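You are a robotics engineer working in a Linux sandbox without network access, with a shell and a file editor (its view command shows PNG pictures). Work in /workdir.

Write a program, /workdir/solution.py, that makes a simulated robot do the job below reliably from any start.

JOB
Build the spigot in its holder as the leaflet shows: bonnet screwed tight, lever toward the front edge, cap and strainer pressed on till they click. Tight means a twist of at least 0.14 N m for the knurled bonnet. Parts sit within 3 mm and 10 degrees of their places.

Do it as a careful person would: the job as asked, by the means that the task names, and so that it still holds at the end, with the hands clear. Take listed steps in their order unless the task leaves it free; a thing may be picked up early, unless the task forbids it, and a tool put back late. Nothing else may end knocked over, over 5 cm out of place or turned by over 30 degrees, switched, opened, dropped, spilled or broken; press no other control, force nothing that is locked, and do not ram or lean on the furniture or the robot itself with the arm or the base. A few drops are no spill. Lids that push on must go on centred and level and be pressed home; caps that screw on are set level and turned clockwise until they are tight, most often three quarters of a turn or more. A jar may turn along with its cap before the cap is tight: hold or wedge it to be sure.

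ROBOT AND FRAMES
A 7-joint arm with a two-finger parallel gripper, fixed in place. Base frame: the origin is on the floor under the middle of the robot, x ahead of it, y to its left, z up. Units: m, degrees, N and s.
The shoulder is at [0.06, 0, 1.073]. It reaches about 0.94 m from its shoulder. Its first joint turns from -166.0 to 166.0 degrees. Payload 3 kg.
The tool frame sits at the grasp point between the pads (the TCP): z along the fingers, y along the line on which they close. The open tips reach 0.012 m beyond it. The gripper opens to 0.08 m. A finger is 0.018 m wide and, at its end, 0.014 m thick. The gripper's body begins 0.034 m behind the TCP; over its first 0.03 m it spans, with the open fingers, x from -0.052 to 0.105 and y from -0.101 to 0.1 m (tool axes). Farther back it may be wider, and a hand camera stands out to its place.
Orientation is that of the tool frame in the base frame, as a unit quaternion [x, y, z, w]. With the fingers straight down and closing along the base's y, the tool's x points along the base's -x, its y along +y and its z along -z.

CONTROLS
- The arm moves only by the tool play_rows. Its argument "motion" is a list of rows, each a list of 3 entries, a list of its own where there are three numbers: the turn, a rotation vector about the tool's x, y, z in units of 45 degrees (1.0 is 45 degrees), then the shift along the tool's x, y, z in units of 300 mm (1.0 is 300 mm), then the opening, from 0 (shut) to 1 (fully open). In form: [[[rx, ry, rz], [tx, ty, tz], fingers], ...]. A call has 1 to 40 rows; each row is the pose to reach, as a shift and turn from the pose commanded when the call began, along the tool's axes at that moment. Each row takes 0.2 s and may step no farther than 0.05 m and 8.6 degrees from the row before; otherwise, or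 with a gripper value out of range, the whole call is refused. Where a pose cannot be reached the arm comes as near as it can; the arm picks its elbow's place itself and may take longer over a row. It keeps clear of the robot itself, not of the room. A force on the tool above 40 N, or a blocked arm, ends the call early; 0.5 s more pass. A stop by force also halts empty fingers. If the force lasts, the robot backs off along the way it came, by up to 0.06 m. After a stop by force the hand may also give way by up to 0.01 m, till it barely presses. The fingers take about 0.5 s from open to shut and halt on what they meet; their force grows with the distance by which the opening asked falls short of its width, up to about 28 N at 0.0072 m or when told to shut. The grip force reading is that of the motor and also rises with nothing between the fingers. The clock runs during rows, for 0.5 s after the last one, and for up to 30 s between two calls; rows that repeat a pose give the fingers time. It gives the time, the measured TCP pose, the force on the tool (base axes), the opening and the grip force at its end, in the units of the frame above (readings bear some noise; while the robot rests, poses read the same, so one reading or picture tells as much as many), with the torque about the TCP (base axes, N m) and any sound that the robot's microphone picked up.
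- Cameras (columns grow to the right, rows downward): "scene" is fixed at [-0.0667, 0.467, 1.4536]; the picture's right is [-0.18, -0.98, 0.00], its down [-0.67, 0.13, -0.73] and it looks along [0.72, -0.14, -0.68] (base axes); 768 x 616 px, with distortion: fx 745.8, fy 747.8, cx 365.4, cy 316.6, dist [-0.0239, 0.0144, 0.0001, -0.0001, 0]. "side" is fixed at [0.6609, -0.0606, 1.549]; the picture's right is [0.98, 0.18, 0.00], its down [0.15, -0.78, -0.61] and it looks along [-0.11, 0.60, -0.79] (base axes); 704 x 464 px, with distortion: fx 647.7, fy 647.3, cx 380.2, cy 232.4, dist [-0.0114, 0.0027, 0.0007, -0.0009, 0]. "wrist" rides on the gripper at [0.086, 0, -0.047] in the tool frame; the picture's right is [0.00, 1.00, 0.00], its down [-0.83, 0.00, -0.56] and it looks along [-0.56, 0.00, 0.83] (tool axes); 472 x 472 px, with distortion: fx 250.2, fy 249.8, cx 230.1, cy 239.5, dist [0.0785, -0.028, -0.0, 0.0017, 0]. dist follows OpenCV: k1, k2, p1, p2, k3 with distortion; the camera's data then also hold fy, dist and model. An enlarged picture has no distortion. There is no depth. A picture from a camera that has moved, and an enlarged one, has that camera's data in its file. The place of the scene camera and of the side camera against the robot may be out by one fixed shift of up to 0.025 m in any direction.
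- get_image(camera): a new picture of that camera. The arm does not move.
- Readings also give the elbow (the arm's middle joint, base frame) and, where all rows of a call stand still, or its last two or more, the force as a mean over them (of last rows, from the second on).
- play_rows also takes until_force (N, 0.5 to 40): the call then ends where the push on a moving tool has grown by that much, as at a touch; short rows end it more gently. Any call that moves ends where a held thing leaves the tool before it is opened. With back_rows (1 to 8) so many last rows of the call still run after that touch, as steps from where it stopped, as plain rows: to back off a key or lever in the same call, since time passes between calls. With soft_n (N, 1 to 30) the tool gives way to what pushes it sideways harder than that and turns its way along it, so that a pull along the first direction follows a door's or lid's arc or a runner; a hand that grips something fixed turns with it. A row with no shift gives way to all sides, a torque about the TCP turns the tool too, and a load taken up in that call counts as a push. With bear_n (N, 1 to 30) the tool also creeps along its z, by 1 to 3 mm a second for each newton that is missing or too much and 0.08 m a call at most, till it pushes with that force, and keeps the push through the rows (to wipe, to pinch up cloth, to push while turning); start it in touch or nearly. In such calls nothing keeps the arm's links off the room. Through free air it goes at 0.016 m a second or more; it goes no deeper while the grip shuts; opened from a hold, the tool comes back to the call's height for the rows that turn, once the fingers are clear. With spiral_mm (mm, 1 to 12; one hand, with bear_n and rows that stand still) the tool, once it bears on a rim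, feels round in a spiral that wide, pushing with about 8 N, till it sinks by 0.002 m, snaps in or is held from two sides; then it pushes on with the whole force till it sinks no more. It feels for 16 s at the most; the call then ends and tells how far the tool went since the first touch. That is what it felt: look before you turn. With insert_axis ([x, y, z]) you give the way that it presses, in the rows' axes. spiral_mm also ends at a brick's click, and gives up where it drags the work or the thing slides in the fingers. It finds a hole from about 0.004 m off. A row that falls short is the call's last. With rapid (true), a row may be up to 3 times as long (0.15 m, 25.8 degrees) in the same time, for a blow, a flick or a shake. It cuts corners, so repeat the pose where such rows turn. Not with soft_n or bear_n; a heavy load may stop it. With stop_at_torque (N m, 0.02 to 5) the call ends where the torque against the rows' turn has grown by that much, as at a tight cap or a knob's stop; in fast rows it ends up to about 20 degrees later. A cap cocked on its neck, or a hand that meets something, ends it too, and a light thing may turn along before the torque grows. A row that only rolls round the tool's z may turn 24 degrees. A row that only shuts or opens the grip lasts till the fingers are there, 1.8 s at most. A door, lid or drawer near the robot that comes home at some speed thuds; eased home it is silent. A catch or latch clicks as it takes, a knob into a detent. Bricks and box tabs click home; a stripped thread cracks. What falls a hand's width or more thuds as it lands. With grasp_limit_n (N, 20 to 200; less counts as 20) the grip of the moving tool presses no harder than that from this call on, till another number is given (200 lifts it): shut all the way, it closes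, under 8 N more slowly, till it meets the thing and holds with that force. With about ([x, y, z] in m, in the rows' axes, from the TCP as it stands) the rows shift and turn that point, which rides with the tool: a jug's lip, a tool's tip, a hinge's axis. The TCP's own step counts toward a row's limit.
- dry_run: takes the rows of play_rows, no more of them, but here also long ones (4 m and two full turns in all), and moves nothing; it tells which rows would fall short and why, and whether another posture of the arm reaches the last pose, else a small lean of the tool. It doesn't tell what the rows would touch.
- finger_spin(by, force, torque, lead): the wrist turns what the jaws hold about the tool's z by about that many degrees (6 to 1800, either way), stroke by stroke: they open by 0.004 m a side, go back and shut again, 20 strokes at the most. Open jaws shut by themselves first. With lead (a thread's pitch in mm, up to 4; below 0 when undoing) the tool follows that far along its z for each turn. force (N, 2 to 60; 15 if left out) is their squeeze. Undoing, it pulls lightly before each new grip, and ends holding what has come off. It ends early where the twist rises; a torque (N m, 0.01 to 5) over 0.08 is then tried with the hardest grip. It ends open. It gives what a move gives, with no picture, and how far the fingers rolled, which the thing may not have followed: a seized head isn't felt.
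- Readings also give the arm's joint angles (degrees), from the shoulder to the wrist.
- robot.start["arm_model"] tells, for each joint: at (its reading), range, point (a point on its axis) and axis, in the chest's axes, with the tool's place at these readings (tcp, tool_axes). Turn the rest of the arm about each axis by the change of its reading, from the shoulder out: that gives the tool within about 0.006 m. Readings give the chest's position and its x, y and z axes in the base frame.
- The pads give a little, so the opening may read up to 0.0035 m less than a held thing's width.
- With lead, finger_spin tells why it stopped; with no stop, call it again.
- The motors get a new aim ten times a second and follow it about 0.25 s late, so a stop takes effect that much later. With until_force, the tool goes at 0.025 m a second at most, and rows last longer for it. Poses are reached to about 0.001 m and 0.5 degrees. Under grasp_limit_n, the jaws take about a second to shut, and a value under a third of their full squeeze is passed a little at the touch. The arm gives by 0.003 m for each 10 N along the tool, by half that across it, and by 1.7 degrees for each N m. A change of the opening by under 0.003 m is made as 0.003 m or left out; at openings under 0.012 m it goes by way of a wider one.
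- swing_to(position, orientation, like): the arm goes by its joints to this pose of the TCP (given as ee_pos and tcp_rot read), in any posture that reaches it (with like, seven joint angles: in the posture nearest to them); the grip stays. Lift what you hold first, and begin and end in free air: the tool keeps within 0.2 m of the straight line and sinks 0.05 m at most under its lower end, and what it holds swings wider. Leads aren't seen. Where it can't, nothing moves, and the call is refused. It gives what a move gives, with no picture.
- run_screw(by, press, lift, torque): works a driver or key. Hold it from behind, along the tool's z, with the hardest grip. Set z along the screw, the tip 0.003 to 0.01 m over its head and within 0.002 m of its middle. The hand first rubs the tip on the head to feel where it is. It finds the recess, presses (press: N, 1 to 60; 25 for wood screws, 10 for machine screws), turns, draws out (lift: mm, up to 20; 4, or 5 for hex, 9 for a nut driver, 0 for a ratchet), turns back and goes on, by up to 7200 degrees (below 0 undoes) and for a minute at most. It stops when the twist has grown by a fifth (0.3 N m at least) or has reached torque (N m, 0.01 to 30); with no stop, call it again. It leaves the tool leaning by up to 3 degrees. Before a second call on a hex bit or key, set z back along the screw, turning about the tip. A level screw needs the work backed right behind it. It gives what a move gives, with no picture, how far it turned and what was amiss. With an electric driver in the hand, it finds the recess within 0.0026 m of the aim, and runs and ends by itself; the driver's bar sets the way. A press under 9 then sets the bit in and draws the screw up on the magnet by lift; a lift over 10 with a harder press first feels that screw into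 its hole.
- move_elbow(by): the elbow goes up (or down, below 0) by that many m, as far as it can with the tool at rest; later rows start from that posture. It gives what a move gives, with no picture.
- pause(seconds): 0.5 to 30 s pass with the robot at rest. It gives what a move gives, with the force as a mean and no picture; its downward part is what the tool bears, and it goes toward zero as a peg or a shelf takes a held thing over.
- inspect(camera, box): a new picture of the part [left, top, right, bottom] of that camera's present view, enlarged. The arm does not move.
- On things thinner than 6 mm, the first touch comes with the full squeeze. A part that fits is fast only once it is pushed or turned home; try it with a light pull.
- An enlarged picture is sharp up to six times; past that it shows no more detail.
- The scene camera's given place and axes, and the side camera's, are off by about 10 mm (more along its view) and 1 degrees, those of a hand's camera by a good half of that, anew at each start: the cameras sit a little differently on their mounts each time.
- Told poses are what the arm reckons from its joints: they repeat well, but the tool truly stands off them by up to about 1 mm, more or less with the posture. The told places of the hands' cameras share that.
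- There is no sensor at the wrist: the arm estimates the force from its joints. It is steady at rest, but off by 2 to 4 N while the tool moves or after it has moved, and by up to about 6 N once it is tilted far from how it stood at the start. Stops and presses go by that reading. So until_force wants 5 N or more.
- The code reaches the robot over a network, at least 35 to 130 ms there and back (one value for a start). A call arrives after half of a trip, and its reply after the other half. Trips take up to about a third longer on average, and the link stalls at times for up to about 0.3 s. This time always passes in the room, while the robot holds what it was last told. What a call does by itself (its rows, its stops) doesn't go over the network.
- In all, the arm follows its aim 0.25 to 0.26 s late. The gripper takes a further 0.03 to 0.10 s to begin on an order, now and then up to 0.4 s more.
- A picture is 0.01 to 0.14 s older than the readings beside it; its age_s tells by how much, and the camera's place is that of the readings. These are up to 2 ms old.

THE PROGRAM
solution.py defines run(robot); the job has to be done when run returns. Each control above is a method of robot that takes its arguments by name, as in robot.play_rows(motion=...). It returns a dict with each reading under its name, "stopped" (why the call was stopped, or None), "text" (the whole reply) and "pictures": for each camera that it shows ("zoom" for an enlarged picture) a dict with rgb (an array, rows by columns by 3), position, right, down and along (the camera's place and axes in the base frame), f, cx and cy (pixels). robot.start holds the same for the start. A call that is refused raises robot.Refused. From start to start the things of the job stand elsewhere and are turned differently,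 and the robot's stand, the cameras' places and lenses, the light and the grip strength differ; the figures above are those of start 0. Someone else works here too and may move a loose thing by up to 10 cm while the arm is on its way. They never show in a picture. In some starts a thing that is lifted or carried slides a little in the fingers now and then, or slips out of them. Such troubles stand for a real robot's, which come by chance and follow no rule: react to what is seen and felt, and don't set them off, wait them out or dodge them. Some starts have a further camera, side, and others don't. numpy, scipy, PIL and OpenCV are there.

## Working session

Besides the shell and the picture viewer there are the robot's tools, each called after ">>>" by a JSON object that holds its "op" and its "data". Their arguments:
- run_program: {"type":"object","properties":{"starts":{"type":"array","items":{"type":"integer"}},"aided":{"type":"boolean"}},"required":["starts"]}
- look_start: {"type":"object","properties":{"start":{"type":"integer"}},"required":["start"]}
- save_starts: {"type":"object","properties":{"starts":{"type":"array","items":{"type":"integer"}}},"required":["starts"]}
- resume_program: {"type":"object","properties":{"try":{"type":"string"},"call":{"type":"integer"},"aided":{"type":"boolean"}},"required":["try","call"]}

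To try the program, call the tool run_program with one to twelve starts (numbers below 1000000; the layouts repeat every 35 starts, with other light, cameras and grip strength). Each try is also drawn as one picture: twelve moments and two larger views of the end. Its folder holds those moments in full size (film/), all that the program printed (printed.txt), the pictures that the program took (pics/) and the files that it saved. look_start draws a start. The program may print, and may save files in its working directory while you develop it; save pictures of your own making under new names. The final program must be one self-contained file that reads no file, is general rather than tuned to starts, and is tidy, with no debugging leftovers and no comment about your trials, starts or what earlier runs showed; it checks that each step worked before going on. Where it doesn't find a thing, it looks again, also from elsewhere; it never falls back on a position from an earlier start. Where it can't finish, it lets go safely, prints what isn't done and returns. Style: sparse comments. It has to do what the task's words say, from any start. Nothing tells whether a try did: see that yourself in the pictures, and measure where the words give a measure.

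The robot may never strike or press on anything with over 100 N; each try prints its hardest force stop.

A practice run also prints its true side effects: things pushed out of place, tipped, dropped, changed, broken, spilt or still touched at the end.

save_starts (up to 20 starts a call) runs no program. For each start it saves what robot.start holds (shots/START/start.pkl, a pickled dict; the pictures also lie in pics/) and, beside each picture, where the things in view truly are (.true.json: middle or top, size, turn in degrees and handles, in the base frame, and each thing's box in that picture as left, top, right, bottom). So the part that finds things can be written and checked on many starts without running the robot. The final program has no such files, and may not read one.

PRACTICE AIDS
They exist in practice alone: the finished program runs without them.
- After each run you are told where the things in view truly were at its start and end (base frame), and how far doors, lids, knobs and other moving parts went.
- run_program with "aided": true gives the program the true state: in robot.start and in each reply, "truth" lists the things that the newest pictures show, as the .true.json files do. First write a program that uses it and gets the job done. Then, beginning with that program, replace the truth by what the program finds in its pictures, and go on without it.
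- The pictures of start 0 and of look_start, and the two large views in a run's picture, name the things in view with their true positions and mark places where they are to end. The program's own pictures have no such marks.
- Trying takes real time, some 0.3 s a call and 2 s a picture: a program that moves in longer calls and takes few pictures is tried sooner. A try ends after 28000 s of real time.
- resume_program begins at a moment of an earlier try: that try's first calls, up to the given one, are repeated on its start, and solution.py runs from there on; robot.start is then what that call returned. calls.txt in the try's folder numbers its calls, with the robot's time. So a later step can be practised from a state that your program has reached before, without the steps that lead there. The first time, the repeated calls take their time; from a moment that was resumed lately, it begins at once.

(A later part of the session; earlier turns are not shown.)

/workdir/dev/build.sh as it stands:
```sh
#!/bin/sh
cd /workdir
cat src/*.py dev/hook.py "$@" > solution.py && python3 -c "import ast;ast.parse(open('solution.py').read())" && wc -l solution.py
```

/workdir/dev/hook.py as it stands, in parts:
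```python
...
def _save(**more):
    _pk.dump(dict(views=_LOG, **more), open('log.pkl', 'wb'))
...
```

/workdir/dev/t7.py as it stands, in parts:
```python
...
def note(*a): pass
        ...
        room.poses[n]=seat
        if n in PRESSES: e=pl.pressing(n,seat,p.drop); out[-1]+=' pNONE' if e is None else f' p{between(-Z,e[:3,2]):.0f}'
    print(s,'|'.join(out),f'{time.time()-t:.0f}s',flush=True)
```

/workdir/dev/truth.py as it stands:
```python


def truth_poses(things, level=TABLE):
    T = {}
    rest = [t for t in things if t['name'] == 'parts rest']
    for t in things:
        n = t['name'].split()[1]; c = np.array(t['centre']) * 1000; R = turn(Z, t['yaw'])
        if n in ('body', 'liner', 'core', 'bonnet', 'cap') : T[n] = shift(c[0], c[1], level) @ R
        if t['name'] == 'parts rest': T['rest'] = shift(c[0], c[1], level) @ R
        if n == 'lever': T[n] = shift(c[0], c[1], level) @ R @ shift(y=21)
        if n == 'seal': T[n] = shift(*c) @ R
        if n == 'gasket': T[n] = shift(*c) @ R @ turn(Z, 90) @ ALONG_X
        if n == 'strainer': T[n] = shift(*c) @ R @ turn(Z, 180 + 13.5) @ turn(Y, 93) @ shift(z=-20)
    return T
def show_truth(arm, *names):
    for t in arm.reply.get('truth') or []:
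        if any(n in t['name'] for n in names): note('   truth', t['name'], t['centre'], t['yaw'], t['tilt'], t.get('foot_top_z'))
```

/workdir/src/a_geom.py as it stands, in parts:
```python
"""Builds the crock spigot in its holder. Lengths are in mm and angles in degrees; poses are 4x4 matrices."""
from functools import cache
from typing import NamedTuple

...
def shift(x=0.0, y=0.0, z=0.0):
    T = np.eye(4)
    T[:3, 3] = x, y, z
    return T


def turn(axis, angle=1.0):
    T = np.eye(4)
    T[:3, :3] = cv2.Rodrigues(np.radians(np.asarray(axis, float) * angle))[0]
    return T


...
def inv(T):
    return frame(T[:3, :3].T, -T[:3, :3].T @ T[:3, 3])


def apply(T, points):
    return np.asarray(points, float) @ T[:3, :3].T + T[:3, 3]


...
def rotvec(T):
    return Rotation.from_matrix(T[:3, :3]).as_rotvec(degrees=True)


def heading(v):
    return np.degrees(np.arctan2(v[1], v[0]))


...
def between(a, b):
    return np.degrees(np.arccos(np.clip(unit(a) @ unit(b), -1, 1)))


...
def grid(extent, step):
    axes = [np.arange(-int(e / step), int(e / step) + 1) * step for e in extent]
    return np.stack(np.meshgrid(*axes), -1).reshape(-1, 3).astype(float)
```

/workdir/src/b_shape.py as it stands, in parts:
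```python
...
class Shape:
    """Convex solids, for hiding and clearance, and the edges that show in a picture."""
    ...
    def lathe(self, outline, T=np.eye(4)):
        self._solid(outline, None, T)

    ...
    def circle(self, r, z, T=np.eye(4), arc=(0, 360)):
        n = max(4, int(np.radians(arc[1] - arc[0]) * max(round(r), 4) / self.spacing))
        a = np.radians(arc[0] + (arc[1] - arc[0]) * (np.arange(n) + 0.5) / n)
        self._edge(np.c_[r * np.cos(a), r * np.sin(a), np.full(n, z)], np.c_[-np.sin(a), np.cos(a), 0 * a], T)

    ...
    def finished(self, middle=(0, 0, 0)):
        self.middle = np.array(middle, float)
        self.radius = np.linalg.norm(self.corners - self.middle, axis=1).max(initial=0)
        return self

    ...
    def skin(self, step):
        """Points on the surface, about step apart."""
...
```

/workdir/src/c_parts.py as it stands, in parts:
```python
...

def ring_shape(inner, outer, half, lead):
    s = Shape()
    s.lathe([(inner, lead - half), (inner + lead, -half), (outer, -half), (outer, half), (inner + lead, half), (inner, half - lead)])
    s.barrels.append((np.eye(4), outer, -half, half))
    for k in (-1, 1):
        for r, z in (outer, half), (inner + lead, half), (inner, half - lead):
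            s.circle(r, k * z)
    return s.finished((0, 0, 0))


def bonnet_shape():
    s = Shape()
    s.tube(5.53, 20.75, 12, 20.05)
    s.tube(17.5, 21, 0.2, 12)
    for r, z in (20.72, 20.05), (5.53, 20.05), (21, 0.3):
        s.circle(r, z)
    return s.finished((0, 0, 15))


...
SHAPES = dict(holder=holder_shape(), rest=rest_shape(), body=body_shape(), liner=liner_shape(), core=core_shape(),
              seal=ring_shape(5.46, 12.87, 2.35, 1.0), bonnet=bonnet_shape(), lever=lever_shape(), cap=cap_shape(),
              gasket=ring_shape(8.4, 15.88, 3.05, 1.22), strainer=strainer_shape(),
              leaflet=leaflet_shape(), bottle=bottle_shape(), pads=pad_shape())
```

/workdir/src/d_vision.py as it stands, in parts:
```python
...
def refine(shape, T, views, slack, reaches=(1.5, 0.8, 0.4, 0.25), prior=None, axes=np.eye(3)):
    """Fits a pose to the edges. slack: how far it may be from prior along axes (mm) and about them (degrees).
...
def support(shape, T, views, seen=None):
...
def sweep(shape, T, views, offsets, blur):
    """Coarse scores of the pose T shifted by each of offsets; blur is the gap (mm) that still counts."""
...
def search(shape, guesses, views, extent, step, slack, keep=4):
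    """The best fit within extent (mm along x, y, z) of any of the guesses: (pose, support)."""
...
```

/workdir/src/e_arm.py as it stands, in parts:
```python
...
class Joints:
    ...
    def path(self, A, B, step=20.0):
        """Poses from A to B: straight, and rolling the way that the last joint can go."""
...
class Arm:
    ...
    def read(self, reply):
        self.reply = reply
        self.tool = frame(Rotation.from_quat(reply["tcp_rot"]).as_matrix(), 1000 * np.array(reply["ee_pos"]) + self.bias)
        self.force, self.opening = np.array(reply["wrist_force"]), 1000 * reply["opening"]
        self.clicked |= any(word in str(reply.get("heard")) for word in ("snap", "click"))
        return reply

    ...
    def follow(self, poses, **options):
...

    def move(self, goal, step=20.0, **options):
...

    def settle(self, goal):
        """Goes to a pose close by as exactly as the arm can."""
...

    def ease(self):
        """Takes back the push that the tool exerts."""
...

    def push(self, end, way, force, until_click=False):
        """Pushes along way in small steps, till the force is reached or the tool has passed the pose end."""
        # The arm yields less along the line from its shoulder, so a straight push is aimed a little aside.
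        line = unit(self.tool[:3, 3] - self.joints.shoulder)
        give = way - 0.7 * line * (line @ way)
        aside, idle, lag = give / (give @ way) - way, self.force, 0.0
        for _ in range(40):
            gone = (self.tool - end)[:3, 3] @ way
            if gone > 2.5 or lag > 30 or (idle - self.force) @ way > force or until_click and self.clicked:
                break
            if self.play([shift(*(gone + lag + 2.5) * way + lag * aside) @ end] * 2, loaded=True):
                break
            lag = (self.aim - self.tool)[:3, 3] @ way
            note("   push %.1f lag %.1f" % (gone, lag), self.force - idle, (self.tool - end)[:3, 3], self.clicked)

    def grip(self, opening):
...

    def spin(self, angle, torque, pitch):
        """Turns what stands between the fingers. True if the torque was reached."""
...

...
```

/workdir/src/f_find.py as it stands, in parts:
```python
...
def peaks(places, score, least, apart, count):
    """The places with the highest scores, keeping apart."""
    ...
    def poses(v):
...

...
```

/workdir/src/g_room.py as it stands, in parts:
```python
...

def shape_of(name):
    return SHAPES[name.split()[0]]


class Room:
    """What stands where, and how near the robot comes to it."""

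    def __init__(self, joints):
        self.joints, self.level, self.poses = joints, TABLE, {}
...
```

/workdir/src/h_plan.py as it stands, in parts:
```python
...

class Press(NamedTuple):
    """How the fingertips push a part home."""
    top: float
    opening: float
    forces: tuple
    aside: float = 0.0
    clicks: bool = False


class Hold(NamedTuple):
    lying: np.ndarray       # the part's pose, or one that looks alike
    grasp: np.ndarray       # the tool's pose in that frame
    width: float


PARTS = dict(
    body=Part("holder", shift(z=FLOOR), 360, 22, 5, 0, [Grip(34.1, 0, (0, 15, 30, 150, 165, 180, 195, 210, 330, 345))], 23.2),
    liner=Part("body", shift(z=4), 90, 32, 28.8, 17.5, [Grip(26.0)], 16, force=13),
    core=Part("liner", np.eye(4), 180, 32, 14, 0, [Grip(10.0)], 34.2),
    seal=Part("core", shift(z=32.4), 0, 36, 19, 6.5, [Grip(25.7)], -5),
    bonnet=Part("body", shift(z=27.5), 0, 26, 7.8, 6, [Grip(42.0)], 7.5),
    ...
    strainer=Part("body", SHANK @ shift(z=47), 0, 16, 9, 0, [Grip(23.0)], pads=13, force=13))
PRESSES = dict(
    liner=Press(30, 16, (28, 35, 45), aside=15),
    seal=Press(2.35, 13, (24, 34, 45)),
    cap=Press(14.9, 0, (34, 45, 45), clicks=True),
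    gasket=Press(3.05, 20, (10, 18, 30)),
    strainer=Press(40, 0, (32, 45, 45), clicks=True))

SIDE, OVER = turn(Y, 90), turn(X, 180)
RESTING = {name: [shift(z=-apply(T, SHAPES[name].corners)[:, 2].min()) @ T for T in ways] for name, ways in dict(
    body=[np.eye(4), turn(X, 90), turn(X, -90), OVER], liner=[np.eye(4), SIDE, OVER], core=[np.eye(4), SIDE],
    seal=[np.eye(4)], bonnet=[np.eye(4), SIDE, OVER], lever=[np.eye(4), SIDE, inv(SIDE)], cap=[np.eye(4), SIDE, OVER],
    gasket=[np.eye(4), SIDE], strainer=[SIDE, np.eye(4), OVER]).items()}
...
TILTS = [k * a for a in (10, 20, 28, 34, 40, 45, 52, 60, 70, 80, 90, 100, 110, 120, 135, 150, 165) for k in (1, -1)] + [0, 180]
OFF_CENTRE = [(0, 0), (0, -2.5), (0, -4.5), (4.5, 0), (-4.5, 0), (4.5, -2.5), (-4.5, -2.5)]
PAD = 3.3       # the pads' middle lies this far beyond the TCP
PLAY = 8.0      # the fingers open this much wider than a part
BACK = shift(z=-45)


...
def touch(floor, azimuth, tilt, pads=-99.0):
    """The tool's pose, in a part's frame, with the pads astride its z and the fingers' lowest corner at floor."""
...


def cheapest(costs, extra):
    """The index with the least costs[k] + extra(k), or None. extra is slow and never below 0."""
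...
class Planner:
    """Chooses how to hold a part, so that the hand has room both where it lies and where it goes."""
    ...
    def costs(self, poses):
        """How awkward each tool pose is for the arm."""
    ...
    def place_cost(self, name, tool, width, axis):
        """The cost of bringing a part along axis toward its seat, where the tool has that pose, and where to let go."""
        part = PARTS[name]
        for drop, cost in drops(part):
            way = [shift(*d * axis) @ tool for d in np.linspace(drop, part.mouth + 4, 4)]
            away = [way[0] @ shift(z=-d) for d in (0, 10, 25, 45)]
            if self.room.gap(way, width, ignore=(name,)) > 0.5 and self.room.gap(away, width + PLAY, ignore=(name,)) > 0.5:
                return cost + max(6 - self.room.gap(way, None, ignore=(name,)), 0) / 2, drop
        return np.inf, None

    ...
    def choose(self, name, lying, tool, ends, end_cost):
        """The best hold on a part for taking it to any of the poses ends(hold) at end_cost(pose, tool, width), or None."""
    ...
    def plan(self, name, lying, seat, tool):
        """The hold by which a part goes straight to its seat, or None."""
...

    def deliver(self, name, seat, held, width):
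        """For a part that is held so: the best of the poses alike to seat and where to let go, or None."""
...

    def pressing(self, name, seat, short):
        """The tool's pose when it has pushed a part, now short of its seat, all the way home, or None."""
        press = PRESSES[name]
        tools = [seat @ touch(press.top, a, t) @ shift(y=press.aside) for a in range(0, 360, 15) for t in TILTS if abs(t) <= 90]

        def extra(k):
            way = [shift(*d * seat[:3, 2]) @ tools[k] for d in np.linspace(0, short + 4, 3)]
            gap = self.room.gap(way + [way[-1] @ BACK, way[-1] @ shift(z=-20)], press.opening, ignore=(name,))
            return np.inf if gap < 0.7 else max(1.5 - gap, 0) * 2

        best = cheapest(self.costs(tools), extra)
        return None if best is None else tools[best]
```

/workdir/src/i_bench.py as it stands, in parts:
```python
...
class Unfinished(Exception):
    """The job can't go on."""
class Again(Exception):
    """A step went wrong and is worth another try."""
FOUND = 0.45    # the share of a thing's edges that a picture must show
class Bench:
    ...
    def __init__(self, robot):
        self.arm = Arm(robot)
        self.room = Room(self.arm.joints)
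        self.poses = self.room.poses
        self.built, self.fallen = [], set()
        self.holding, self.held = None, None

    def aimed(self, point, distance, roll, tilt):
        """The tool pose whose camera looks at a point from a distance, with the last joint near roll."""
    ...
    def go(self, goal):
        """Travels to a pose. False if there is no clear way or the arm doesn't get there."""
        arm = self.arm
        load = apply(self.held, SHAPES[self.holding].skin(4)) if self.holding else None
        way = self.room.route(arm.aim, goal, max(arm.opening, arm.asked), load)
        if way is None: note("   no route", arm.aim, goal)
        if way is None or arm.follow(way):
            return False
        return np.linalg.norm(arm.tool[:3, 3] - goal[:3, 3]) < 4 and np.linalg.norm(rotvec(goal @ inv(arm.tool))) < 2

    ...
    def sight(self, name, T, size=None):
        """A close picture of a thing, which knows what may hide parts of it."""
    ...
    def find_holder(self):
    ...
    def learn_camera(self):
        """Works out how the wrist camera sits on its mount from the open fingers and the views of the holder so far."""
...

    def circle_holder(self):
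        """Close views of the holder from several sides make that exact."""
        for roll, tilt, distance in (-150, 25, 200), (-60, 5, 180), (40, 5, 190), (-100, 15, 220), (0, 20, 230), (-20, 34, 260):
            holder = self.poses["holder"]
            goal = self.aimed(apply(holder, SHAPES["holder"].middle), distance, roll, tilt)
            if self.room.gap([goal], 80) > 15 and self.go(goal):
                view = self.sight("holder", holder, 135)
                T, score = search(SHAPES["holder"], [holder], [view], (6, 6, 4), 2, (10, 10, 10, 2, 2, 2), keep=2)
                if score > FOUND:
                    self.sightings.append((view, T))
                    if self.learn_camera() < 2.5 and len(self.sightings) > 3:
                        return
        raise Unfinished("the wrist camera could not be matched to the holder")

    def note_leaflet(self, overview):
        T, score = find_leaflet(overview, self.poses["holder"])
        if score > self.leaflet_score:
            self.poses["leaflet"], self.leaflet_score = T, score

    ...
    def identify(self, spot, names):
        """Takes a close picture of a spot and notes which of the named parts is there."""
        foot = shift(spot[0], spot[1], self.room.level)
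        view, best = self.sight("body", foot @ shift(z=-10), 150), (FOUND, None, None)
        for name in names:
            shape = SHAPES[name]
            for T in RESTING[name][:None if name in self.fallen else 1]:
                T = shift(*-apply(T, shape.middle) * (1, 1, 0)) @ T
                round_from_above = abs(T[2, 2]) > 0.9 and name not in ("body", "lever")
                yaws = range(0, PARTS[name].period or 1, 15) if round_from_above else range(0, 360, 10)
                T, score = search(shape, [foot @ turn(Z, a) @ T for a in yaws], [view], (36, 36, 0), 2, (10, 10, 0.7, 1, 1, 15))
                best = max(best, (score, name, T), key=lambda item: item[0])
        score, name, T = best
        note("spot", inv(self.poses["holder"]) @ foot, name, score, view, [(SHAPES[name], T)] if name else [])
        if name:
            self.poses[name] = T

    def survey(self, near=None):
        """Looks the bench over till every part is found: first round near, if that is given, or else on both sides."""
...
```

View /workdir/v/m1.png

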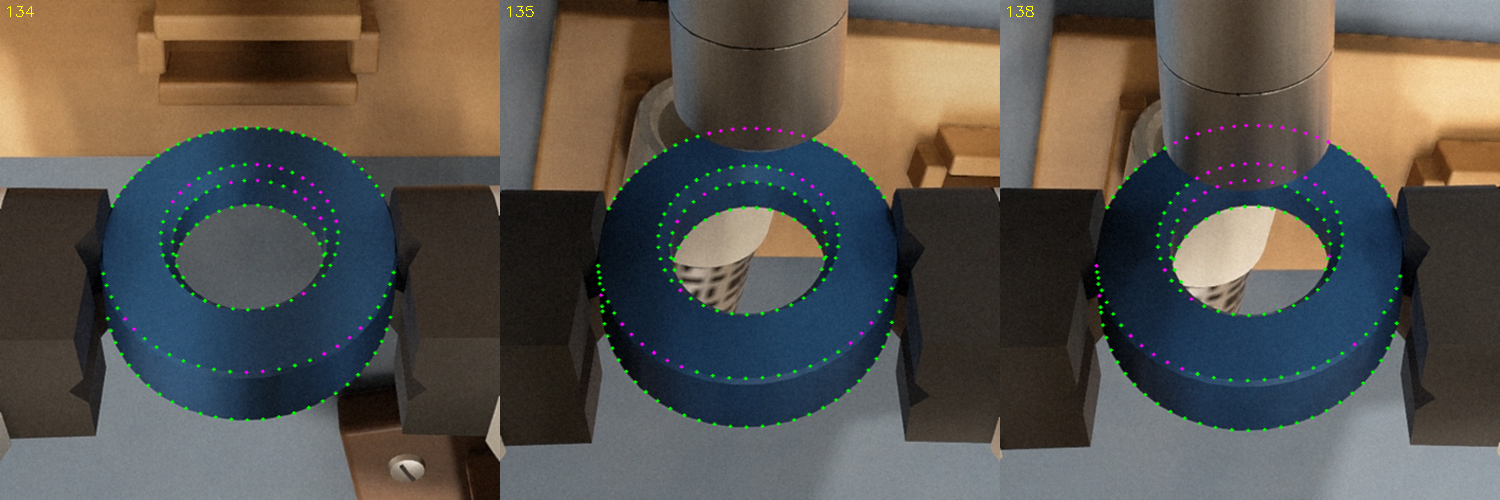

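```bash
cd /workdir; python3 - <<'E'
p='src/c_parts.py'; s=open(p).read()
a=s.index("def ring_shape"); b=s.index("def bonnet_shape")
s=s[:a]+'''def ring_shape(inner, outer, half, lead, squeeze=0.0):
    s, T = Shape(), np.diag([1 + squeeze / 7, 1 - squeeze, 1, 1])
    s.lathe([(inner, lead - half), (inner + lead, -half), (outer, -half), (outer, half), (inner + lead, half), (inner, half - lead)], T)
    s.barrels.append((T, outer, -half, half))
    for k in (-1, 1):
        for r, z in (outer, half), (inner + lead, half), (inner, half - lead):
            s.circle(r, k * z, T)
    return s.finished((0, 0, 0))


def gasket_shape(width=31.76):
    """The gasket is soft: between the fingers it is only so wide along its y."""
    return ring_shape(8.4, 15.88, 3.05, 1.22, max(1 - width / 31.76, 0))


'''+s[b:]
s=s.replace("gasket=ring_shape(8.4, 15.88, 3.05, 1.22),","gasket=gasket_shape(),")
open(p,'w').write(s)

p='src/h_plan.py'; s=open(p).read()
a=s.index("class Press(NamedTuple)"); b=s.index("class Hold")
s=s[:a]+'''class Press(NamedTuple):
    """How the fingertips push a part home."""
    top: float              # the height on it that they bear on
    opening: float
    force: float
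    aside: float = 0.0      # the tool's offset from its axis
    leaves: float = 0.0     # how far from its seat the fingers meet the base


'''+s[b:]
a=s.index("PRESSES = dict("); b=s.index("SIDE, OVER =")
s=s[:a]+'''PRESSES = dict(
    liner=[Press(30, 13, 26, leaves=1.5), Press(30, 16, 26, aside=17.5)],
    seal=[Press(2.35, 13, 24)], cap=[Press(14.9, 0, 34)], gasket=[Press(3.05, 20, 10)], strainer=[Press(40, 0, 32)])
CLICKING = "cap", "strainer"

'''+s[b:]
s=s.replace("OFF_CENTRE = [(0, 0), (0, -2.5), (0, -4.5),","OFF_CENTRE = [(0, 0), (0, -2), (0, -3.5), (0, -5),")
s=s.replace("BACK = shift(z=-45)\n","HOVER = 8.0     # a part waits this far from the mouth of its base\nBACK = shift(z=-45)\n")
s=s.replace("np.linspace(drop, part.mouth + 4, 4)]","np.linspace(drop, part.mouth + HOVER, 5)]")
a=s.index("    def pressing(")
s=s[:a]+'''    def free_spots(self, name):
        """Places on the bench with room all round."""
        room = self.room
        places = apply(room.poses["holder"], grid((160, 120, 0), 20) - 25 * Y)
        others = [shape_of(other).distance(apply(inv(T), places + 5 * Z)) for other, T in room.poses.items() if other != name]
        reach = np.linalg.norm((places - room.joints.shoulder)[:, :2], axis=1)
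        score = np.minimum(np.min(others, 0), 80) - np.maximum(abs(reach - 560) - 90, 0) / 3
        score[np.linalg.norm(places - room.poses["holder"][:3, 3], axis=1) < 110] -= 40
        return peaks(places, score + 100, 0, 60, 2)

    def rests(self, name, grasp, spots):
        """The poses in which a part that is held so can be left on one of the spots."""
        ways = [RESTING[name][0]]
        if name not in ("body", "lever", "seal", "gasket"):
            ways += [max((T @ turn(Z, a) for a in range(0, 360, 15)), key=lambda P: -(P @ grasp)[2, 2] - abs((P @ grasp)[2, 1]))
                     for T in RESTING[name][1:2]]
        ways = [turn(Z, -heading((T @ grasp)[:3, 1])) @ T for T in ways if (T @ grasp)[2, 2] < -0.45]
        return [shift(*spot) @ R @ T for spot in spots for R in YAWS for T in ways]

    def rest_cost(self, name, T, tool, width):
        way = [tool @ shift(z=-d) for d in (0, 12, 25, 45)] + [shift(z=25) @ tool]
        if self.room.gap(way, width + PLAY, ignore=(name,)) < 0.5:
            return np.inf
        return max(15 - self.room.gap(way, width + PLAY, ignore=(name, "bench")), 0) / 2 + 8 * (abs(T[2, 2] - RESTING[name][0][2, 2]) > 0.5)

    def plan_aside(self, name, lying, tool):
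        """The hold by which a part is moved to a free spot, or None."""
        spots = self.free_spots(name)
        return self.choose(name, lying, tool, lambda hold: self.rests(name, hold.grasp, spots), partial(self.rest_cost, name))

    def leave(self, name, held, width):
        """Where a part that is held so can be set down, or None."""
        rests = self.rests(name, inv(held), self.free_spots(name))
        best = rests and cheapest(self.costs([T @ inv(held) for T in rests]), lambda k: self.rest_cost(name, rests[k], rests[k] @ inv(held), width))
        return None if best in (None, []) else rests[best]

    def plan_shift(self, name, lying, goal, tool):
        """The hold by which a part on the holder is eased to a pose close by, or None."""
        def cost(T, end, width):
            return 0 if self.room.gap([end, end @ shift(z=-20), end @ BACK], width + PLAY, ignore=(name,)) > 0.7 else np.inf

        return self.choose(name, lying, tool, lambda hold: [goal], cost)

    def pressing(self, name, press, seat, short):
        """The tool's pose when it has pushed a part, now short of its seat, as far as that press goes, or None."""
        tools = [seat @ touch(press.top + press.leaves, a, t) @ shift(y=press.aside) for a in range(0, 360, 15) for t in TILTS if abs(t) <= 90]

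        def extra(k):
            way = [shift(*d * seat[:3, 2]) @ tools[k] for d in np.linspace(1, short + 4, 3)]
            gap = self.room.gap(way + [way[-1] @ BACK, way[-1] @ shift(z=-20)], press.opening, ignore=(name,))
            return np.inf if gap < 0.5 else max(1.5 - gap, 0) * 2

        best = cheapest(self.costs(tools), extra)
        return None if best is None else tools[best]


def hemmed_in(room, tool):
    """The parts that would be out of the hand's way to their seats by the time that their turn comes."""
    future = Room(room.joints)
    future.level, future.poses = room.level, dict(room.poses)
    for name, part in PARTS.items():
        seat = future.poses[part.base] @ part.seat
        if name in future.poses and Planner(future).plan(name, future.poses[name], seat, tool) is None:
            yield name
        future.poses[name] = seat
'''
s=s.replace("PAD = 3.3 ","YAWS = [turn(Z, a) for a in range(0, 360, 20)]\nPAD = 3.3 ")
open(p,'w').write(s)
p='src/a_geom.py'; s=open(p).read()
s=s.replace("from functools import cache\n","from functools import cache, partial\n")
open(p,'w').write(s)

p='src/g_room.py'; s=open(p).read()
s=s.replace('''def shape_of(name):
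    return SHAPES[name.split()[0]]
''','''def shape_of(name):
    return SHAPES[name.split()[0]]


@cache
def skin_of(name):
    return SHAPES[name].skin(4)
''')
open(p,'w').write(s)
p='src/i_bench.py'; s=open(p).read()
s=s.replace("SHAPES[self.holding].skin(4)","skin_of(self.holding)")
open(p,'w').write(s)

p='src/e_arm.py'; s=open(p).read()
s=s.replace('''    def push(self, end, way, force, until_click=False):
        """Pushes along way in small steps, till the force is reached or the tool has passed the pose end."""''','''    def push(self, end, way, force, beyond, until_click):
        """Pushes along way in small steps, till the force is reached or the tool is so far beyond the pose end."""''')
s=s.replace("if gone > 2.5 or lag > 30","if gone > beyond or lag > 30")
open(p,'w').write(s)
E
cat > src/j_job.py <<'E'


# ---------------------------------------------------------------- taking and leaving parts

class Hands(Bench):

    def __init__(self, robot):
        super().__init__(robot)
        self.planner, self.width = Planner(self.room), 0.0

    def confirm(self, name, extent):
        """Looks closely at a part where it is thought to lie; it is forgotten if it isn't there."""
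        shape, T = SHAPES[name], self.poses[name]
        view = self.sight(name, T, 2 * shape.radius + 2 * extent + 6)
        wobble = 0.2 if abs(T[2, 2]) > 0.999 else 3
        T = search(shape, [T], [view], (extent, extent, 0), 1.5, (5, 5, 0.5, wobble, wobble, 6))[0]
        if name in ("liner", "core"):
            T = max((T @ turn(Z, a) for a in range(0, PARTS[name].period, 5)), key=lambda P: support(shape, P, [view]))
        T, score = refine(shape, T, [view], (0.5, 0.5, 0.2, 0.3, 0.3, 3), (0.5, 0.25), axes=T[:3, :3])
        note(name, "lies", T, score, "change", inv(self.poses[name]) @ T, view, [(shape, T)])
        self.poses[name] = T
        if score < 0.36:
            self.last_seen[name] = self.poses.pop(name)[:3, 3]
            raise Again(f"the {name} is not where it was")

    def in_hand(self):
        """Measures how the part sits in the fingers."""
        arm, name = self.arm, self.holding
        if arm.opening < self.width - 6:
            self.lose()
        shape = gasket_shape(arm.opening + 0.3) if name == "gasket" else SHAPES[name]
        view = self.sight(name, arm.tool @ self.held, 2 * shape.radius + 20)
        axes, slack = view.tool[:3, :3], (2, 0.3, 2, 1, 4, 1.5)
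        T, score = refine(shape, view.tool @ self.held, [view], slack, (2.5, 1.5, 0.8, 0.4, 0.25), axes=axes)
        if score < FOUND:
            slid = [view.tool @ turn(Y, a) @ self.held for a in range(-30, 31, 6)]
            T, score = max((T, score), search(shape, slid, [view], (10, 10, 10), 2, (3, 3, 3, 4, 4, 4)), key=lambda fit: fit[1])
        note("in hand", inv(view.tool) @ T, score, "change", (inv(view.tool) @ T - self.held)[:3, 3], rotvec(inv(view.tool) @ T @ inv(self.held)), "open", arm.opening, arm.reply["grasp_force"], view, [(shape, T)])
        if score > 0.3:
            self.held = inv(view.tool) @ T
        elif arm.reply["grasp_force"] < 1.5:
            self.lose()

    def lose(self):
        name, self.holding = self.holding, None
        self.fallen.add(name)
        self.last_seen[name] = self.arm.tool[:3, 3]
        raise Again(f"the {name} has left the fingers")

    def grasp(self, name, choose):
        """Shuts the fingers on a part by the hold that choose(its pose) gives. False if that gives none."""
        arm = self.arm
        for attempt in range(5):
            hold = choose(self.poses[name])
            if hold is None:
                return False
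            self.poses[name], self.width, tool = hold.lying, hold.width, hold.lying @ hold.grasp
            note(name, "plan lean %.0f roll %.0f" % (between(-Z, tool[:3, 2]), arm.joints.roll(tool)), "G", hold.grasp, hold.width)
            off = inv(arm.tool) @ tool @ BACK
            if attempt and np.linalg.norm(off[:3, 3]) < 12 and np.linalg.norm(rotvec(off)) < 16:
                break
            arm.asked = self.width + PLAY
            if not self.go(tool @ BACK):
                raise Again(f"the way to the {name} is not clear")
            self.confirm(name, 8)
        arm.asked = self.width + PLAY
        arm.move(tool @ BACK)
        try:
            if arm.move(tool @ shift(z=-12), 8, until_force=8):
                raise Again(f"the fingers met something above the {name}")
            self.confirm(name, 3)
            if arm.move(shift(*(self.poses[name] - hold.lying)[:3, 3]) @ tool, 4, until_force=8):
                raise Again(f"the fingers met something beside the {name}")
        except Again:
            arm.move(tool @ BACK)
            raise
        self.holding, self.held = name, inv(arm.tool) @ self.poses.pop(name)
        if name == "gasket":
            self.held = self.held @ turn(Z, heading(self.held[1, :3]) - 90)
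        arm.grip(self.width - 1.2 if name == "gasket" else 0)
        return True

    def lift(self):
        self.arm.move(shift(z=25) @ self.arm.aim, 8)
        self.in_hand()

    def let_go(self):
        arm = self.arm
        arm.ease()
        self.poses[self.holding], self.holding = arm.tool @ self.held, None
        arm.grip(self.width + PLAY)
        arm.move(arm.aim @ BACK, 12)

    def set_down(self):
        """Leaves the held part on a free spot of the bench."""
        arm, name = self.arm, self.holding
        for _ in range(4):
            T, before = self.planner.leave(name, self.held, self.width), self.held
            note(name, "set down at", None if T is None else inv(self.poses["holder"]) @ T)
            if T is None:
                break
            arrived = self.go(shift(z=20) @ T @ inv(self.held))
            self.in_hand()
            if arrived and abs(self.held - before).max() < 1:
                arm.move(shift(z=-0.3) @ T @ inv(self.held), 3, loaded=True, until_force=6)
                return self.let_go()
        raise Unfinished(f"there is no room to set the {name} down")

    def move_aside(self, name):
        if self.grasp(name, lambda T: self.planner.plan_aside(name, T, self.arm.tool)):
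            self.lift()
            self.set_down()
            return True
        return False


# ---------------------------------------------------------------- the job

class Job(Hands):

    def seat(self, name):
        return self.poses[PARTS[name].base] @ PARTS[name].seat

    def remeasure(self, name, slack, followers, size):
        """Fits a thing on the holder afresh; its followers are taken to have moved with it."""
        T = self.poses[name]
        view = self.sight(name, T, size)
        P, score = refine(SHAPES[name], T, [view], slack, (2.5, 1.5, 0.8, 0.4, 0.25)[2 * (slack[0] < 1):], axes=T[:3, :3])
        note("   again", name, inv(T) @ P, score, view, [(SHAPES[name], P)])
        if score > 0.35:
            for other in {name, *followers}:
                self.poses[other] = P @ inv(T) @ self.poses[other]

    def check_base(self, name):
        self.remeasure("holder", (0.6, 0.6, 0.6, 0, 0, 0), self.built, 125)
        if self.built:
            self.remeasure("body", (1.5, 0.5, 0.05, 0, 0, 1.5), self.built, 110)
        if PARTS[name].base == "core" and "cap" not in self.built:
            self.remeasure("core", (0.4, 0.4, 0.05, 0.3, 0.3, 2), (), 75)

    def insert(self):
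        """Brings the held part to its base and in, and lets it go there."""
        arm, name = self.arm, self.holding
        part = PARTS[name]
        for attempt in range(5):
            way = self.planner.deliver(name, self.seat(name), self.held, self.width)
            if way is None:
                break
            relative, drop = inv(self.poses[part.base]) @ way[0], way[1]

            def tool_at(short):
                return self.poses[part.base] @ relative @ shift(z=short) @ inv(self.held)

            note(name, "deliver lean %.0f roll %.0f drop %.1f" % (between(-Z, tool_at(0)[:3, 2]), arm.joints.roll(tool_at(0)), drop))
            hover, before = tool_at(part.mouth + HOVER), self.held
            perch = tool_at(part.mouth + 2 * HOVER) @ shift(y=-22 if attempt % 2 else 22)
            arrived = self.go(perch if self.room.gap(arm.joints.path(hover, perch, 8), self.width) > 5 else hover)
            self.in_hand()
            if not arrived or abs(self.held - before).max() > 2:
                continue
            self.check_base(name)
            arm.move(tool_at(part.mouth + HOVER))
            self.in_hand()
            arm.settle(tool_at(part.mouth + 3))
            arm.clicked = False
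            arm.move(tool_at(drop - 0.5), 2.5, loaded=True, until_force=part.force)
            self.in_hand()
            off = inv(self.poses[part.base] @ relative) @ arm.tool @ self.held
            note(name, "inserted", off, arm.force, arm.clicked)
            if off[2, 3] < part.caught:
                return self.let_go()
            arm.move(tool_at(part.mouth + HOVER), 5)
            self.in_hand()
        self.set_down()
        raise Again(f"the {name} would not go in")

    def shortfall(self, name):
        """How far a part on the holder is from its seat, as seen from here; None if it isn't to be seen there."""
        self.check_base(name)
        part, shape, seat = PARTS[name], SHAPES[name], self.seat(name)
        seat = seat @ turn(Z, heading((inv(seat) @ self.poses.get(name, seat))[:3, 0]))
        view = self.sight(name, seat @ shift(z=part.caught / 2), 2 * shape.radius + part.caught + 14)
        guesses = [seat @ shift(z=z) for z in np.arange(0, part.caught + 3, 1.5)]
        scores = [sweep(shape, T, [view], grid((1.5, 1.5, 0), 0.75), 1.2).max() for T in guesses]
        slack = (0.7, 0.7, 2, 2, 2, 4 if part.period else 0)
        T, score = max((refine(shape, guesses[k], [view], slack, axes=seat[:3, :3]) for k in np.argsort(scores)[-3:]),
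                       key=lambda fit: fit[1])
        note(name, "on base", inv(self.seat(name)) @ T, score, view, [(shape, T)])
        if score < FOUND:
            return None
        self.poses[name] = T
        if name not in self.built:
            self.built.append(name)
        return (inv(seat) @ T)[2, 3]

    def measure(self, name):
        """The same, from other sides too if need be."""
        short = self.shortfall(name)
        for _ in self.circle(apply(self.seat(name), SHAPES[name].middle), 3) if short is None else ():
            if (short := self.shortfall(name)) is not None:
                break
        if short is None:
            self.built = [other for other in self.built if other != name]
            self.poses.pop(name, None)
            self.fallen.add(name)
            raise Again(f"the {name} is not on its base")
        return short

    def press(self, name, press, short, force):
        """Pushes a part toward its seat with the fingertips."""
        arm, base = self.arm, PARTS[name].base
        end = self.planner.pressing(name, press, self.seat(name), short)
        if end is None:
            raise Unfinished(f"there is no room to press the {name} home")
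        note(name, "press lean %.0f roll %.0f" % (between(-Z, end[:3, 2]), arm.joints.roll(end)))
        relative, way, arm.asked = inv(self.poses[base]) @ end, -self.seat(name)[:3, 2], press.opening
        before = shift(*-(short - press.leaves + 4) * way)
        if self.go(before @ end @ BACK):
            self.check_base(name)
            end = self.poses[base] @ relative
            arm.move(before @ end, 10, until_force=8)
            arm.push(end, way, force, 0.5 if press.aside else 4, name in CLICKING)
            arm.move(before @ end, 8)
            arm.move(before @ end @ BACK, 15)

    def press_home(self, name, short):
        for press in PRESSES[name]:
            for harder in (0, 9, 18, 18):
                if short < press.leaves + 0.7 and (self.arm.clicked or name not in CLICKING):
                    break
                self.press(name, press, short, press.force + harder)
                short = self.measure(name)
        if name in CLICKING and not self.arm.clicked:
            self.doubts.append(f"the {name} was not heard to click")
        return short

    def screw(self, short):
        """Turns the bonnet down till it is tight."""
        arm = self.arm
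        for _ in range(5):
            tools = [self.seat("bonnet") @ shift(z=short) @ touch(PARTS["bonnet"].floor, a, 0) for a in range(0, 360, 10)]
            tool, before = tools[int(np.argmin(self.planner.costs(tools)))], self.poses["body"]
            arm.asked = PARTS["bonnet"].grips[0].width + PLAY
            if not self.go(tool @ BACK):
                continue
            self.check_base("bonnet")
            stuck = arm.move(shift(*(self.poses["body"] - before)[:3, 3]) @ tool, 8, until_force=8)
            tight = not stuck and any(arm.spin(720, 0.27, 2) for _ in range(3))
            arm.move(arm.aim @ BACK, 12)
            short = self.measure("bonnet")
            if tight and short < 1:
                return short
        raise Unfinished("the bonnet is not tight")

    def read_core(self):
        """The bonnet may have dragged the core round."""
        view = self.sight("core", self.poses["core"] @ shift(z=20), 45)
        guesses = [self.poses["body"] @ PARTS["liner"].seat @ turn(Z, a) for a in range(-90, 90, 6)]
        fits = [refine(SHAPES["core"], T, [view], (0.6, 0.6, 0.2, 0.3, 0.3, 3), (0.8, 0.4, 0.25)) for T in guesses]
        self.poses["core"], score = max(fits, key=lambda fit: fit[1])
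        note("core after bonnet", inv(self.poses["holder"]) @ self.poses["core"], score, np.array([10 * f[1] for f in fits]), view, [(SHAPES["core"], self.poses["core"])])

    def yaw(self, name):
        return heading((inv(self.poses["holder"]) @ self.poses[name])[:3, 0])

    def point_lever(self):
        """Turns the lever toward the front edge; it has some play on the core, so it first goes a little farther."""
        for _ in range(3):
            yaw = self.yaw("lever")
            note("lever yaw", yaw, "core", self.yaw("core"))
            if abs(yaw) < 4 or not self.grasp("lever", lambda T: self.planner.plan_shift("lever", T, T @ turn(Z, -yaw), self.arm.tool)):
                return
            start, past = self.arm.tool @ self.held, -yaw - 5 * np.sign(yaw)
            pivot = shift(*start[:3, 3])
            angles = [*np.linspace(0, past, int(abs(past) / 4) + 2), past, -yaw, -yaw]
            self.arm.follow([pivot @ turn(Z, a) @ inv(pivot) @ start @ inv(self.held) for a in angles], loaded=True)
            note("   turned", self.arm.force, np.array(self.arm.reply["moment"]) * 100)
            self.let_go()
            self.poses["core"] = self.poses["core"] @ turn(Z, -self.yaw("core"))
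            self.measure("lever")

    def centre_body(self):
        """The pushes along the shank leave the body at one end of its play in the holder; the strainer draws it back."""
        for _ in range(3):
            self.check_base("strainer")
            change = self.seat("body") @ inv(self.poses["body"])
            note("body off", inv(self.seat("body")) @ self.poses["body"])
            if abs(apply(change, [self.poses[name][:3, 3] for name in PARTS]) - [self.poses[name][:3, 3] for name in PARTS]).max() < 1.2:
                return
            if not self.grasp("strainer", lambda T: self.planner.plan_shift("strainer", T, change @ T, self.arm.tool)):
                return
            goal = self.seat("body") @ PARTS["strainer"].seat
            goal = goal @ turn(Z, heading((inv(goal) @ self.arm.tool @ self.held)[:3, 0]))
            self.arm.move(shift(*(goal - self.arm.tool @ self.held)[:3, 3] * (1, 1, 0)) @ self.arm.aim, 1, until_force=8)
            self.let_go()
            for name in self.built:
                self.poses[name] = self.poses[name] if name == "strainer" else change @ self.poses[name]

    def locate(self, name):
        """Finds a part that has gone astray, on its base or on the bench."""
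        if name in self.fallen and np.linalg.norm((self.last_seen.get(name, 0) - self.seat(name)[:3, 3])[:2]) < 60:
            for _ in self.circle(apply(self.seat(name), SHAPES[name].middle), 2):
                if self.shortfall(name) is not None:
                    return
        self.survey(self.last_seen.get(name))
        if name not in self.poses:
            raise Unfinished(f"the {name} was not found")

    def fit(self, name):
        """One step of the leaflet."""
        if name not in self.poses:
            self.locate(name)
        if name not in self.built:
            if not self.grasp(name, lambda T: self.planner.plan(name, T, self.seat(name), self.arm.tool)):
                if not self.move_aside(name):
                    raise Unfinished(f"the {name} can't be reached")
                raise Again(f"the {name} had to be set down first")
            self.lift()
            self.insert()
        short = self.measure(name)
        if name in PRESSES:
            short = self.press_home(name, short)
        elif name == "bonnet":
            short = self.screw(short)
            self.read_core()
        elif name == "lever":
            self.point_lever()
        if short > 2:
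            raise Unfinished(f"the {name} did not go home")

    def persist(self, step, *arguments):
        for _ in range(8):
            try:
                return step(*arguments)
            except Again as trouble:
                note("AGAIN", trouble)
                reason = str(trouble)
        raise Unfinished(reason)

    def make_room(self, name):
        if name not in self.poses:
            self.locate(name)
        self.move_aside(name)

    def prepare(self):
        self.find_holder()
        self.survey()
        self.circle_holder()
        for name in list(hemmed_in(self.room, self.arm.tool)):
            note("hemmed in", name)
            self.persist(self.make_room, name)
        note("DONE", "prepare")

    def build(self):
        for name in PARTS:
            if name not in self.built:
                self.persist(self.fit, name)
                note("DONE", name)
        self.persist(self.centre_body)

    def withdraw(self):
        arm = self.arm
        if self.holding:
            with suppress(Again, Unfinished):
                self.set_down()
        self.go(shift(z=max(self.room.level + 220 - arm.aim[2, 3], 0)) @ arm.aim)
E
python3 - <<'E'
p='/workdir/src/a_geom.py'; s=open(p).read()
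s=s.replace("from functools import","from contextlib import suppress\nfrom functools import")
open(p,'w').write(s)
p='/workdir/src/i_bench.py'; s=open(p).read()
s=s.replace("self.built, self.fallen = [], set()","self.built, self.doubts, self.fallen, self.last_seen = [], [], set(), {}")
a=s.index("    def circle_holder"); b=s.index("    def note_leaflet")
s=s[:a]+'''    def circle(self, point, count):
        """Takes the camera round a point, and yields at so many places."""
        for roll, tilt, distance in (-150, 25, 200), (-60, 5, 180), (40, 5, 190), (-100, 15, 220), (0, 20, 230), (-20, 34, 260):
            goal, self.arm.asked = self.aimed(point, distance, roll, tilt), 80
            if count and self.room.gap([goal], 80) > 15 and self.go(goal):
                count -= 1
                yield

    def circle_holder(self):
        """Close views of the holder from several sides make that exact."""
        for _ in self.circle(apply(self.poses["holder"], SHAPES["holder"].middle), 6):
            view = self.sight("holder", self.poses["holder"], 135)
            T, score = search(SHAPES["holder"], [self.poses["holder"]], [view], (6, 6, 4), 2, (10, 10, 10, 2, 2, 2), keep=2)
            if score > FOUND:
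                self.sightings.append((view, T))
                if self.learn_camera() < 2.5 and len(self.sightings) > 3:
                    return
        raise Unfinished("the wrist camera could not be matched to the holder")

'''+s[b:]
s=s.replace('''        view, best = self.sight("body", foot @ shift(z=-10), 150), (FOUND, None, None)''','''        view, best = self.sight("body", foot @ shift(z=-10), 150), (0, None, None)''')
s=s.replace('''[(SHAPES[name], T)] if name else [])
        if name:''','''[(SHAPES[name], T)] if name else [])
        if score > FOUND:''')
open(p,'w').write(s)
E
cat > dev/run_dev.py <<'E'


def run(robot):
    job = Job(robot)
    try:
        job.prepare()
        job.build()
        print('OK', job.doubts)
    except Exception as e:
        note('FAILED', _tb.format_exc()); print('FAILED', repr(e))
    try:
        job.withdraw()
    finally:
        note('END', 'cpu %.0f real %.0f' % (_time.process_time(), _time.time() - _T0))
        _save(he=job.arm.eye_error, poses=job.poses, start=robot.start)
E
cat > dev/n.sh <<'E'
#!/bin/bash
# usage: n.sh run from to  -- compact notes between two patterns
sed -n "/${2:-.}/,/${3:-^NEVER}/p" /workdir/runs/$1/notes.txt | grep -v "again holder" | sed 's/stopped: stopped in row \([0-9]*\): the force.*as far along as the tool got/STOP row \1/; s/; chest.*//' | cut -c1-${W:-165}
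E
chmod +x dev/n.sh; dev/build.sh dev/run_dev.py
sed -i 's/pl.pressing(n,seat,p.drop)/pl.pressing(n,PRESSES[n][-1],seat,p.drop)/' dev/t7.py
(OMP_NUM_THREADS=1 python3 dev/t7.py 0 1 2 3 4 5 6 7 8 9 10 11 12 13 14 15 16 17 > /tmp/a.txt 2>&1 &  OMP_NUM_THREADS=1 python3 dev/t7.py $(seq 18 34) > /tmp/b.txt 2>&1; wait); cat /tmp/a.txt /tmp/b.txt | sed 's/ 0>0//g; s/ p0//g'
```

```text
1829 solution.py
0 bod|lin p10|cor|sea|bon|lev|cap 10>10|gas 20>20 p20|str 13>11 11s
1 bod|lin p10|cor|sea 20>20|bon|levw12|cap|gas 20>20 p20|str 13>11 7s
2 bod|lin p10|cor|sea|bon|lev|cap|gas 20>20 p20|str 13>10 12s
3 bod|lin p10|cor 34>34|sea 20>20|bon 10>10|lev 10>10|cap|gas 25>20 p25|str 13>11 12s
4 bod|lin p10|cor|seal NONE|bon|levw12|cap|gas 25>22 p25|str 20>11 7s
5 bod|lin p10|cor|sea 20>20|bon 10>10|lev|cap 20>20|gas 20>20 p25|str 20>11 13s
6 bod|lin p10|cor|sea|bon|lev|cap|gas 20>20 p20|str 13>10 11s
7 bod|lin p10|cor|sea 10>10|bon 10>10|lev|cap|gas 20>20 p20|str 13>11 13s
8 bod|lin p10|cor|sea 28>28|bon|lev|cap|gas 20>21 p25|str 20>11 12s
9 bod|lin p10|cor|sea|bon|levw62|cap|gas 10>11d25 p20|str 13>11 14s
10 bod|lin p10|cor|sea|bon|levw62|cap|gas 10>14 p20|str 23>20 14s
11 bod|lin p10|cor|sea|bon|lev|cap 10>10|gas 10>11d25 p20|str 13>11 17s
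12 bod|lin 10>10 p10|cor|sea|bon|lev|cap|gas 20>20 p20|str 13>14 12s
13 bod|lin 10>10 p10|cor|sea 10>10|bon|lev|cap|gas 20>22 p25|str 13>11 p15 13s
14 bod|lin p10|cor|sea 28>28|bon|lev|cap|gas 20>20 p20|str 20>11 12s
15 bod 10>10|lin p10|cor|sea 28>28|bon 10>10|lev 10>10w12|cap|gas 20>22 p25|str 15>5d8 21s
16 bod|lin 20>20 p10|cor 34>34|sea 10>10|bon 10>10|levw62|cap|gas 20>20 p20|str 23>20 14s
17 bod|lin p10|cor|sea 34>34|bon|lev|cap|gas 25>20 p20|str 15>5d8 p10 14s
18 bod|lin 10>10 p10|cor|sea|bon|lev|cap|gas 25>20 p20|str 23>20 7s
19 bod|lin p10|cor|sea|bon|lev|cap|gas 20>20 p20|str 13>10 11s
20 bod|lin p10|cor|sea 28>28|bon|lev 10>10|cap|gas 25>20 p20|str 20>11 17s
21 bod|lin 34>34 p10|cor|sea 20>20|bon|lev 20>20|cap|gasket NONE p25|str 15>5d8 p15 14s
22 bod|lin p10|cor|seal NONE|bon|levw62|cap|gas 18>14 p30|str 20>11 p15 10s
23 bod|lin p10|cor|sea 10>10|bon|levw12|cap|gas 20>20 p20|str 23>20 10s
24 bod|lin p10|cor|sea|bon 10>10|lev|cap|gas 20>20 p20|str 23>20 11s
25 bod|lin p10|cor|seal NONE|bon|lev|cap|gas 20>20 p25|str 15>5d8 10s
26 bod|lin p10|cor|sea|bon|lev|cap|gas 20>20 p20|str 13>10 10s
27 bod|lin 10>10 p10|cor|sea|bon 10>10|lev 10>10w12|cap|gas 20>20 p20|str 13>10 14s
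28 bod|lin p10|cor|sea 20>20|bon 10>10|lev 10>10w62|cap|gas 20>20 p20|str 20>11 11s
29 bod|lin p10|cor|sea 10>10|bon|lev 10>10|cap|gas 25>20 p20|str 13>11 13s
30 bod|lin p10|cor|sea 10>10|bon|lev|cap|gas 20>20 p20|str 13>11 p10 10s
31 bod 28>28|lin p10|cor|sea 20>20|bonnet NONE|levw62|cap|gas 18>22 p25|str 20>11 p15 15s
32 bod|lin p10|cor 20>20|sea 34>34|bon 20>20|levw12|cap|gas 25>28 p30|str 15>5d8 p15 18s
33 bod 10>10|lin p10|cor|sea 20>20|bon|lev|cap|gas 25>20 p20|str 20>11 12s
34 bod|lin 10>10 p10|cor|sea 20>20|bon 10>10|lev|cap|gas 20>21 p25|str 15>5d8 16s
```

```bash
cd /workdir; sed -i 's/HOVER = 8.0 /HOVER = 5.0 /; s/np.linspace(1, short + 4, 3)/np.linspace(1.5, short + 4, 3)/; s/aside=17.5/aside=17/' src/h_plan.py; sed -i 's/part.mouth + 2 \* HOVER/part.mouth + 16/' src/j_job.py;  OMP_NUM_THREADS=1 python3 dev/t7.py 21 25 17 | sed 's/ 0>0//g; s/ p0//g'; dev/build.sh dev/run_dev.py
```

```text
21 bod|lin 34>34 p10|cor|sea 20>20|bon|lev 20>20|cap|gas 15>30 p25|str 15>5d8 p15 14s
25 bod|lin p10|cor|seal NONE|bon|lev|cap|gas 20>20 p25|str 15>5d8 9s
17 bod|lin p10|cor|sea 34>34|bon|lev|cap|gas 25>20 p20|str 15>5d8 p10 14s
1829 solution.py
```

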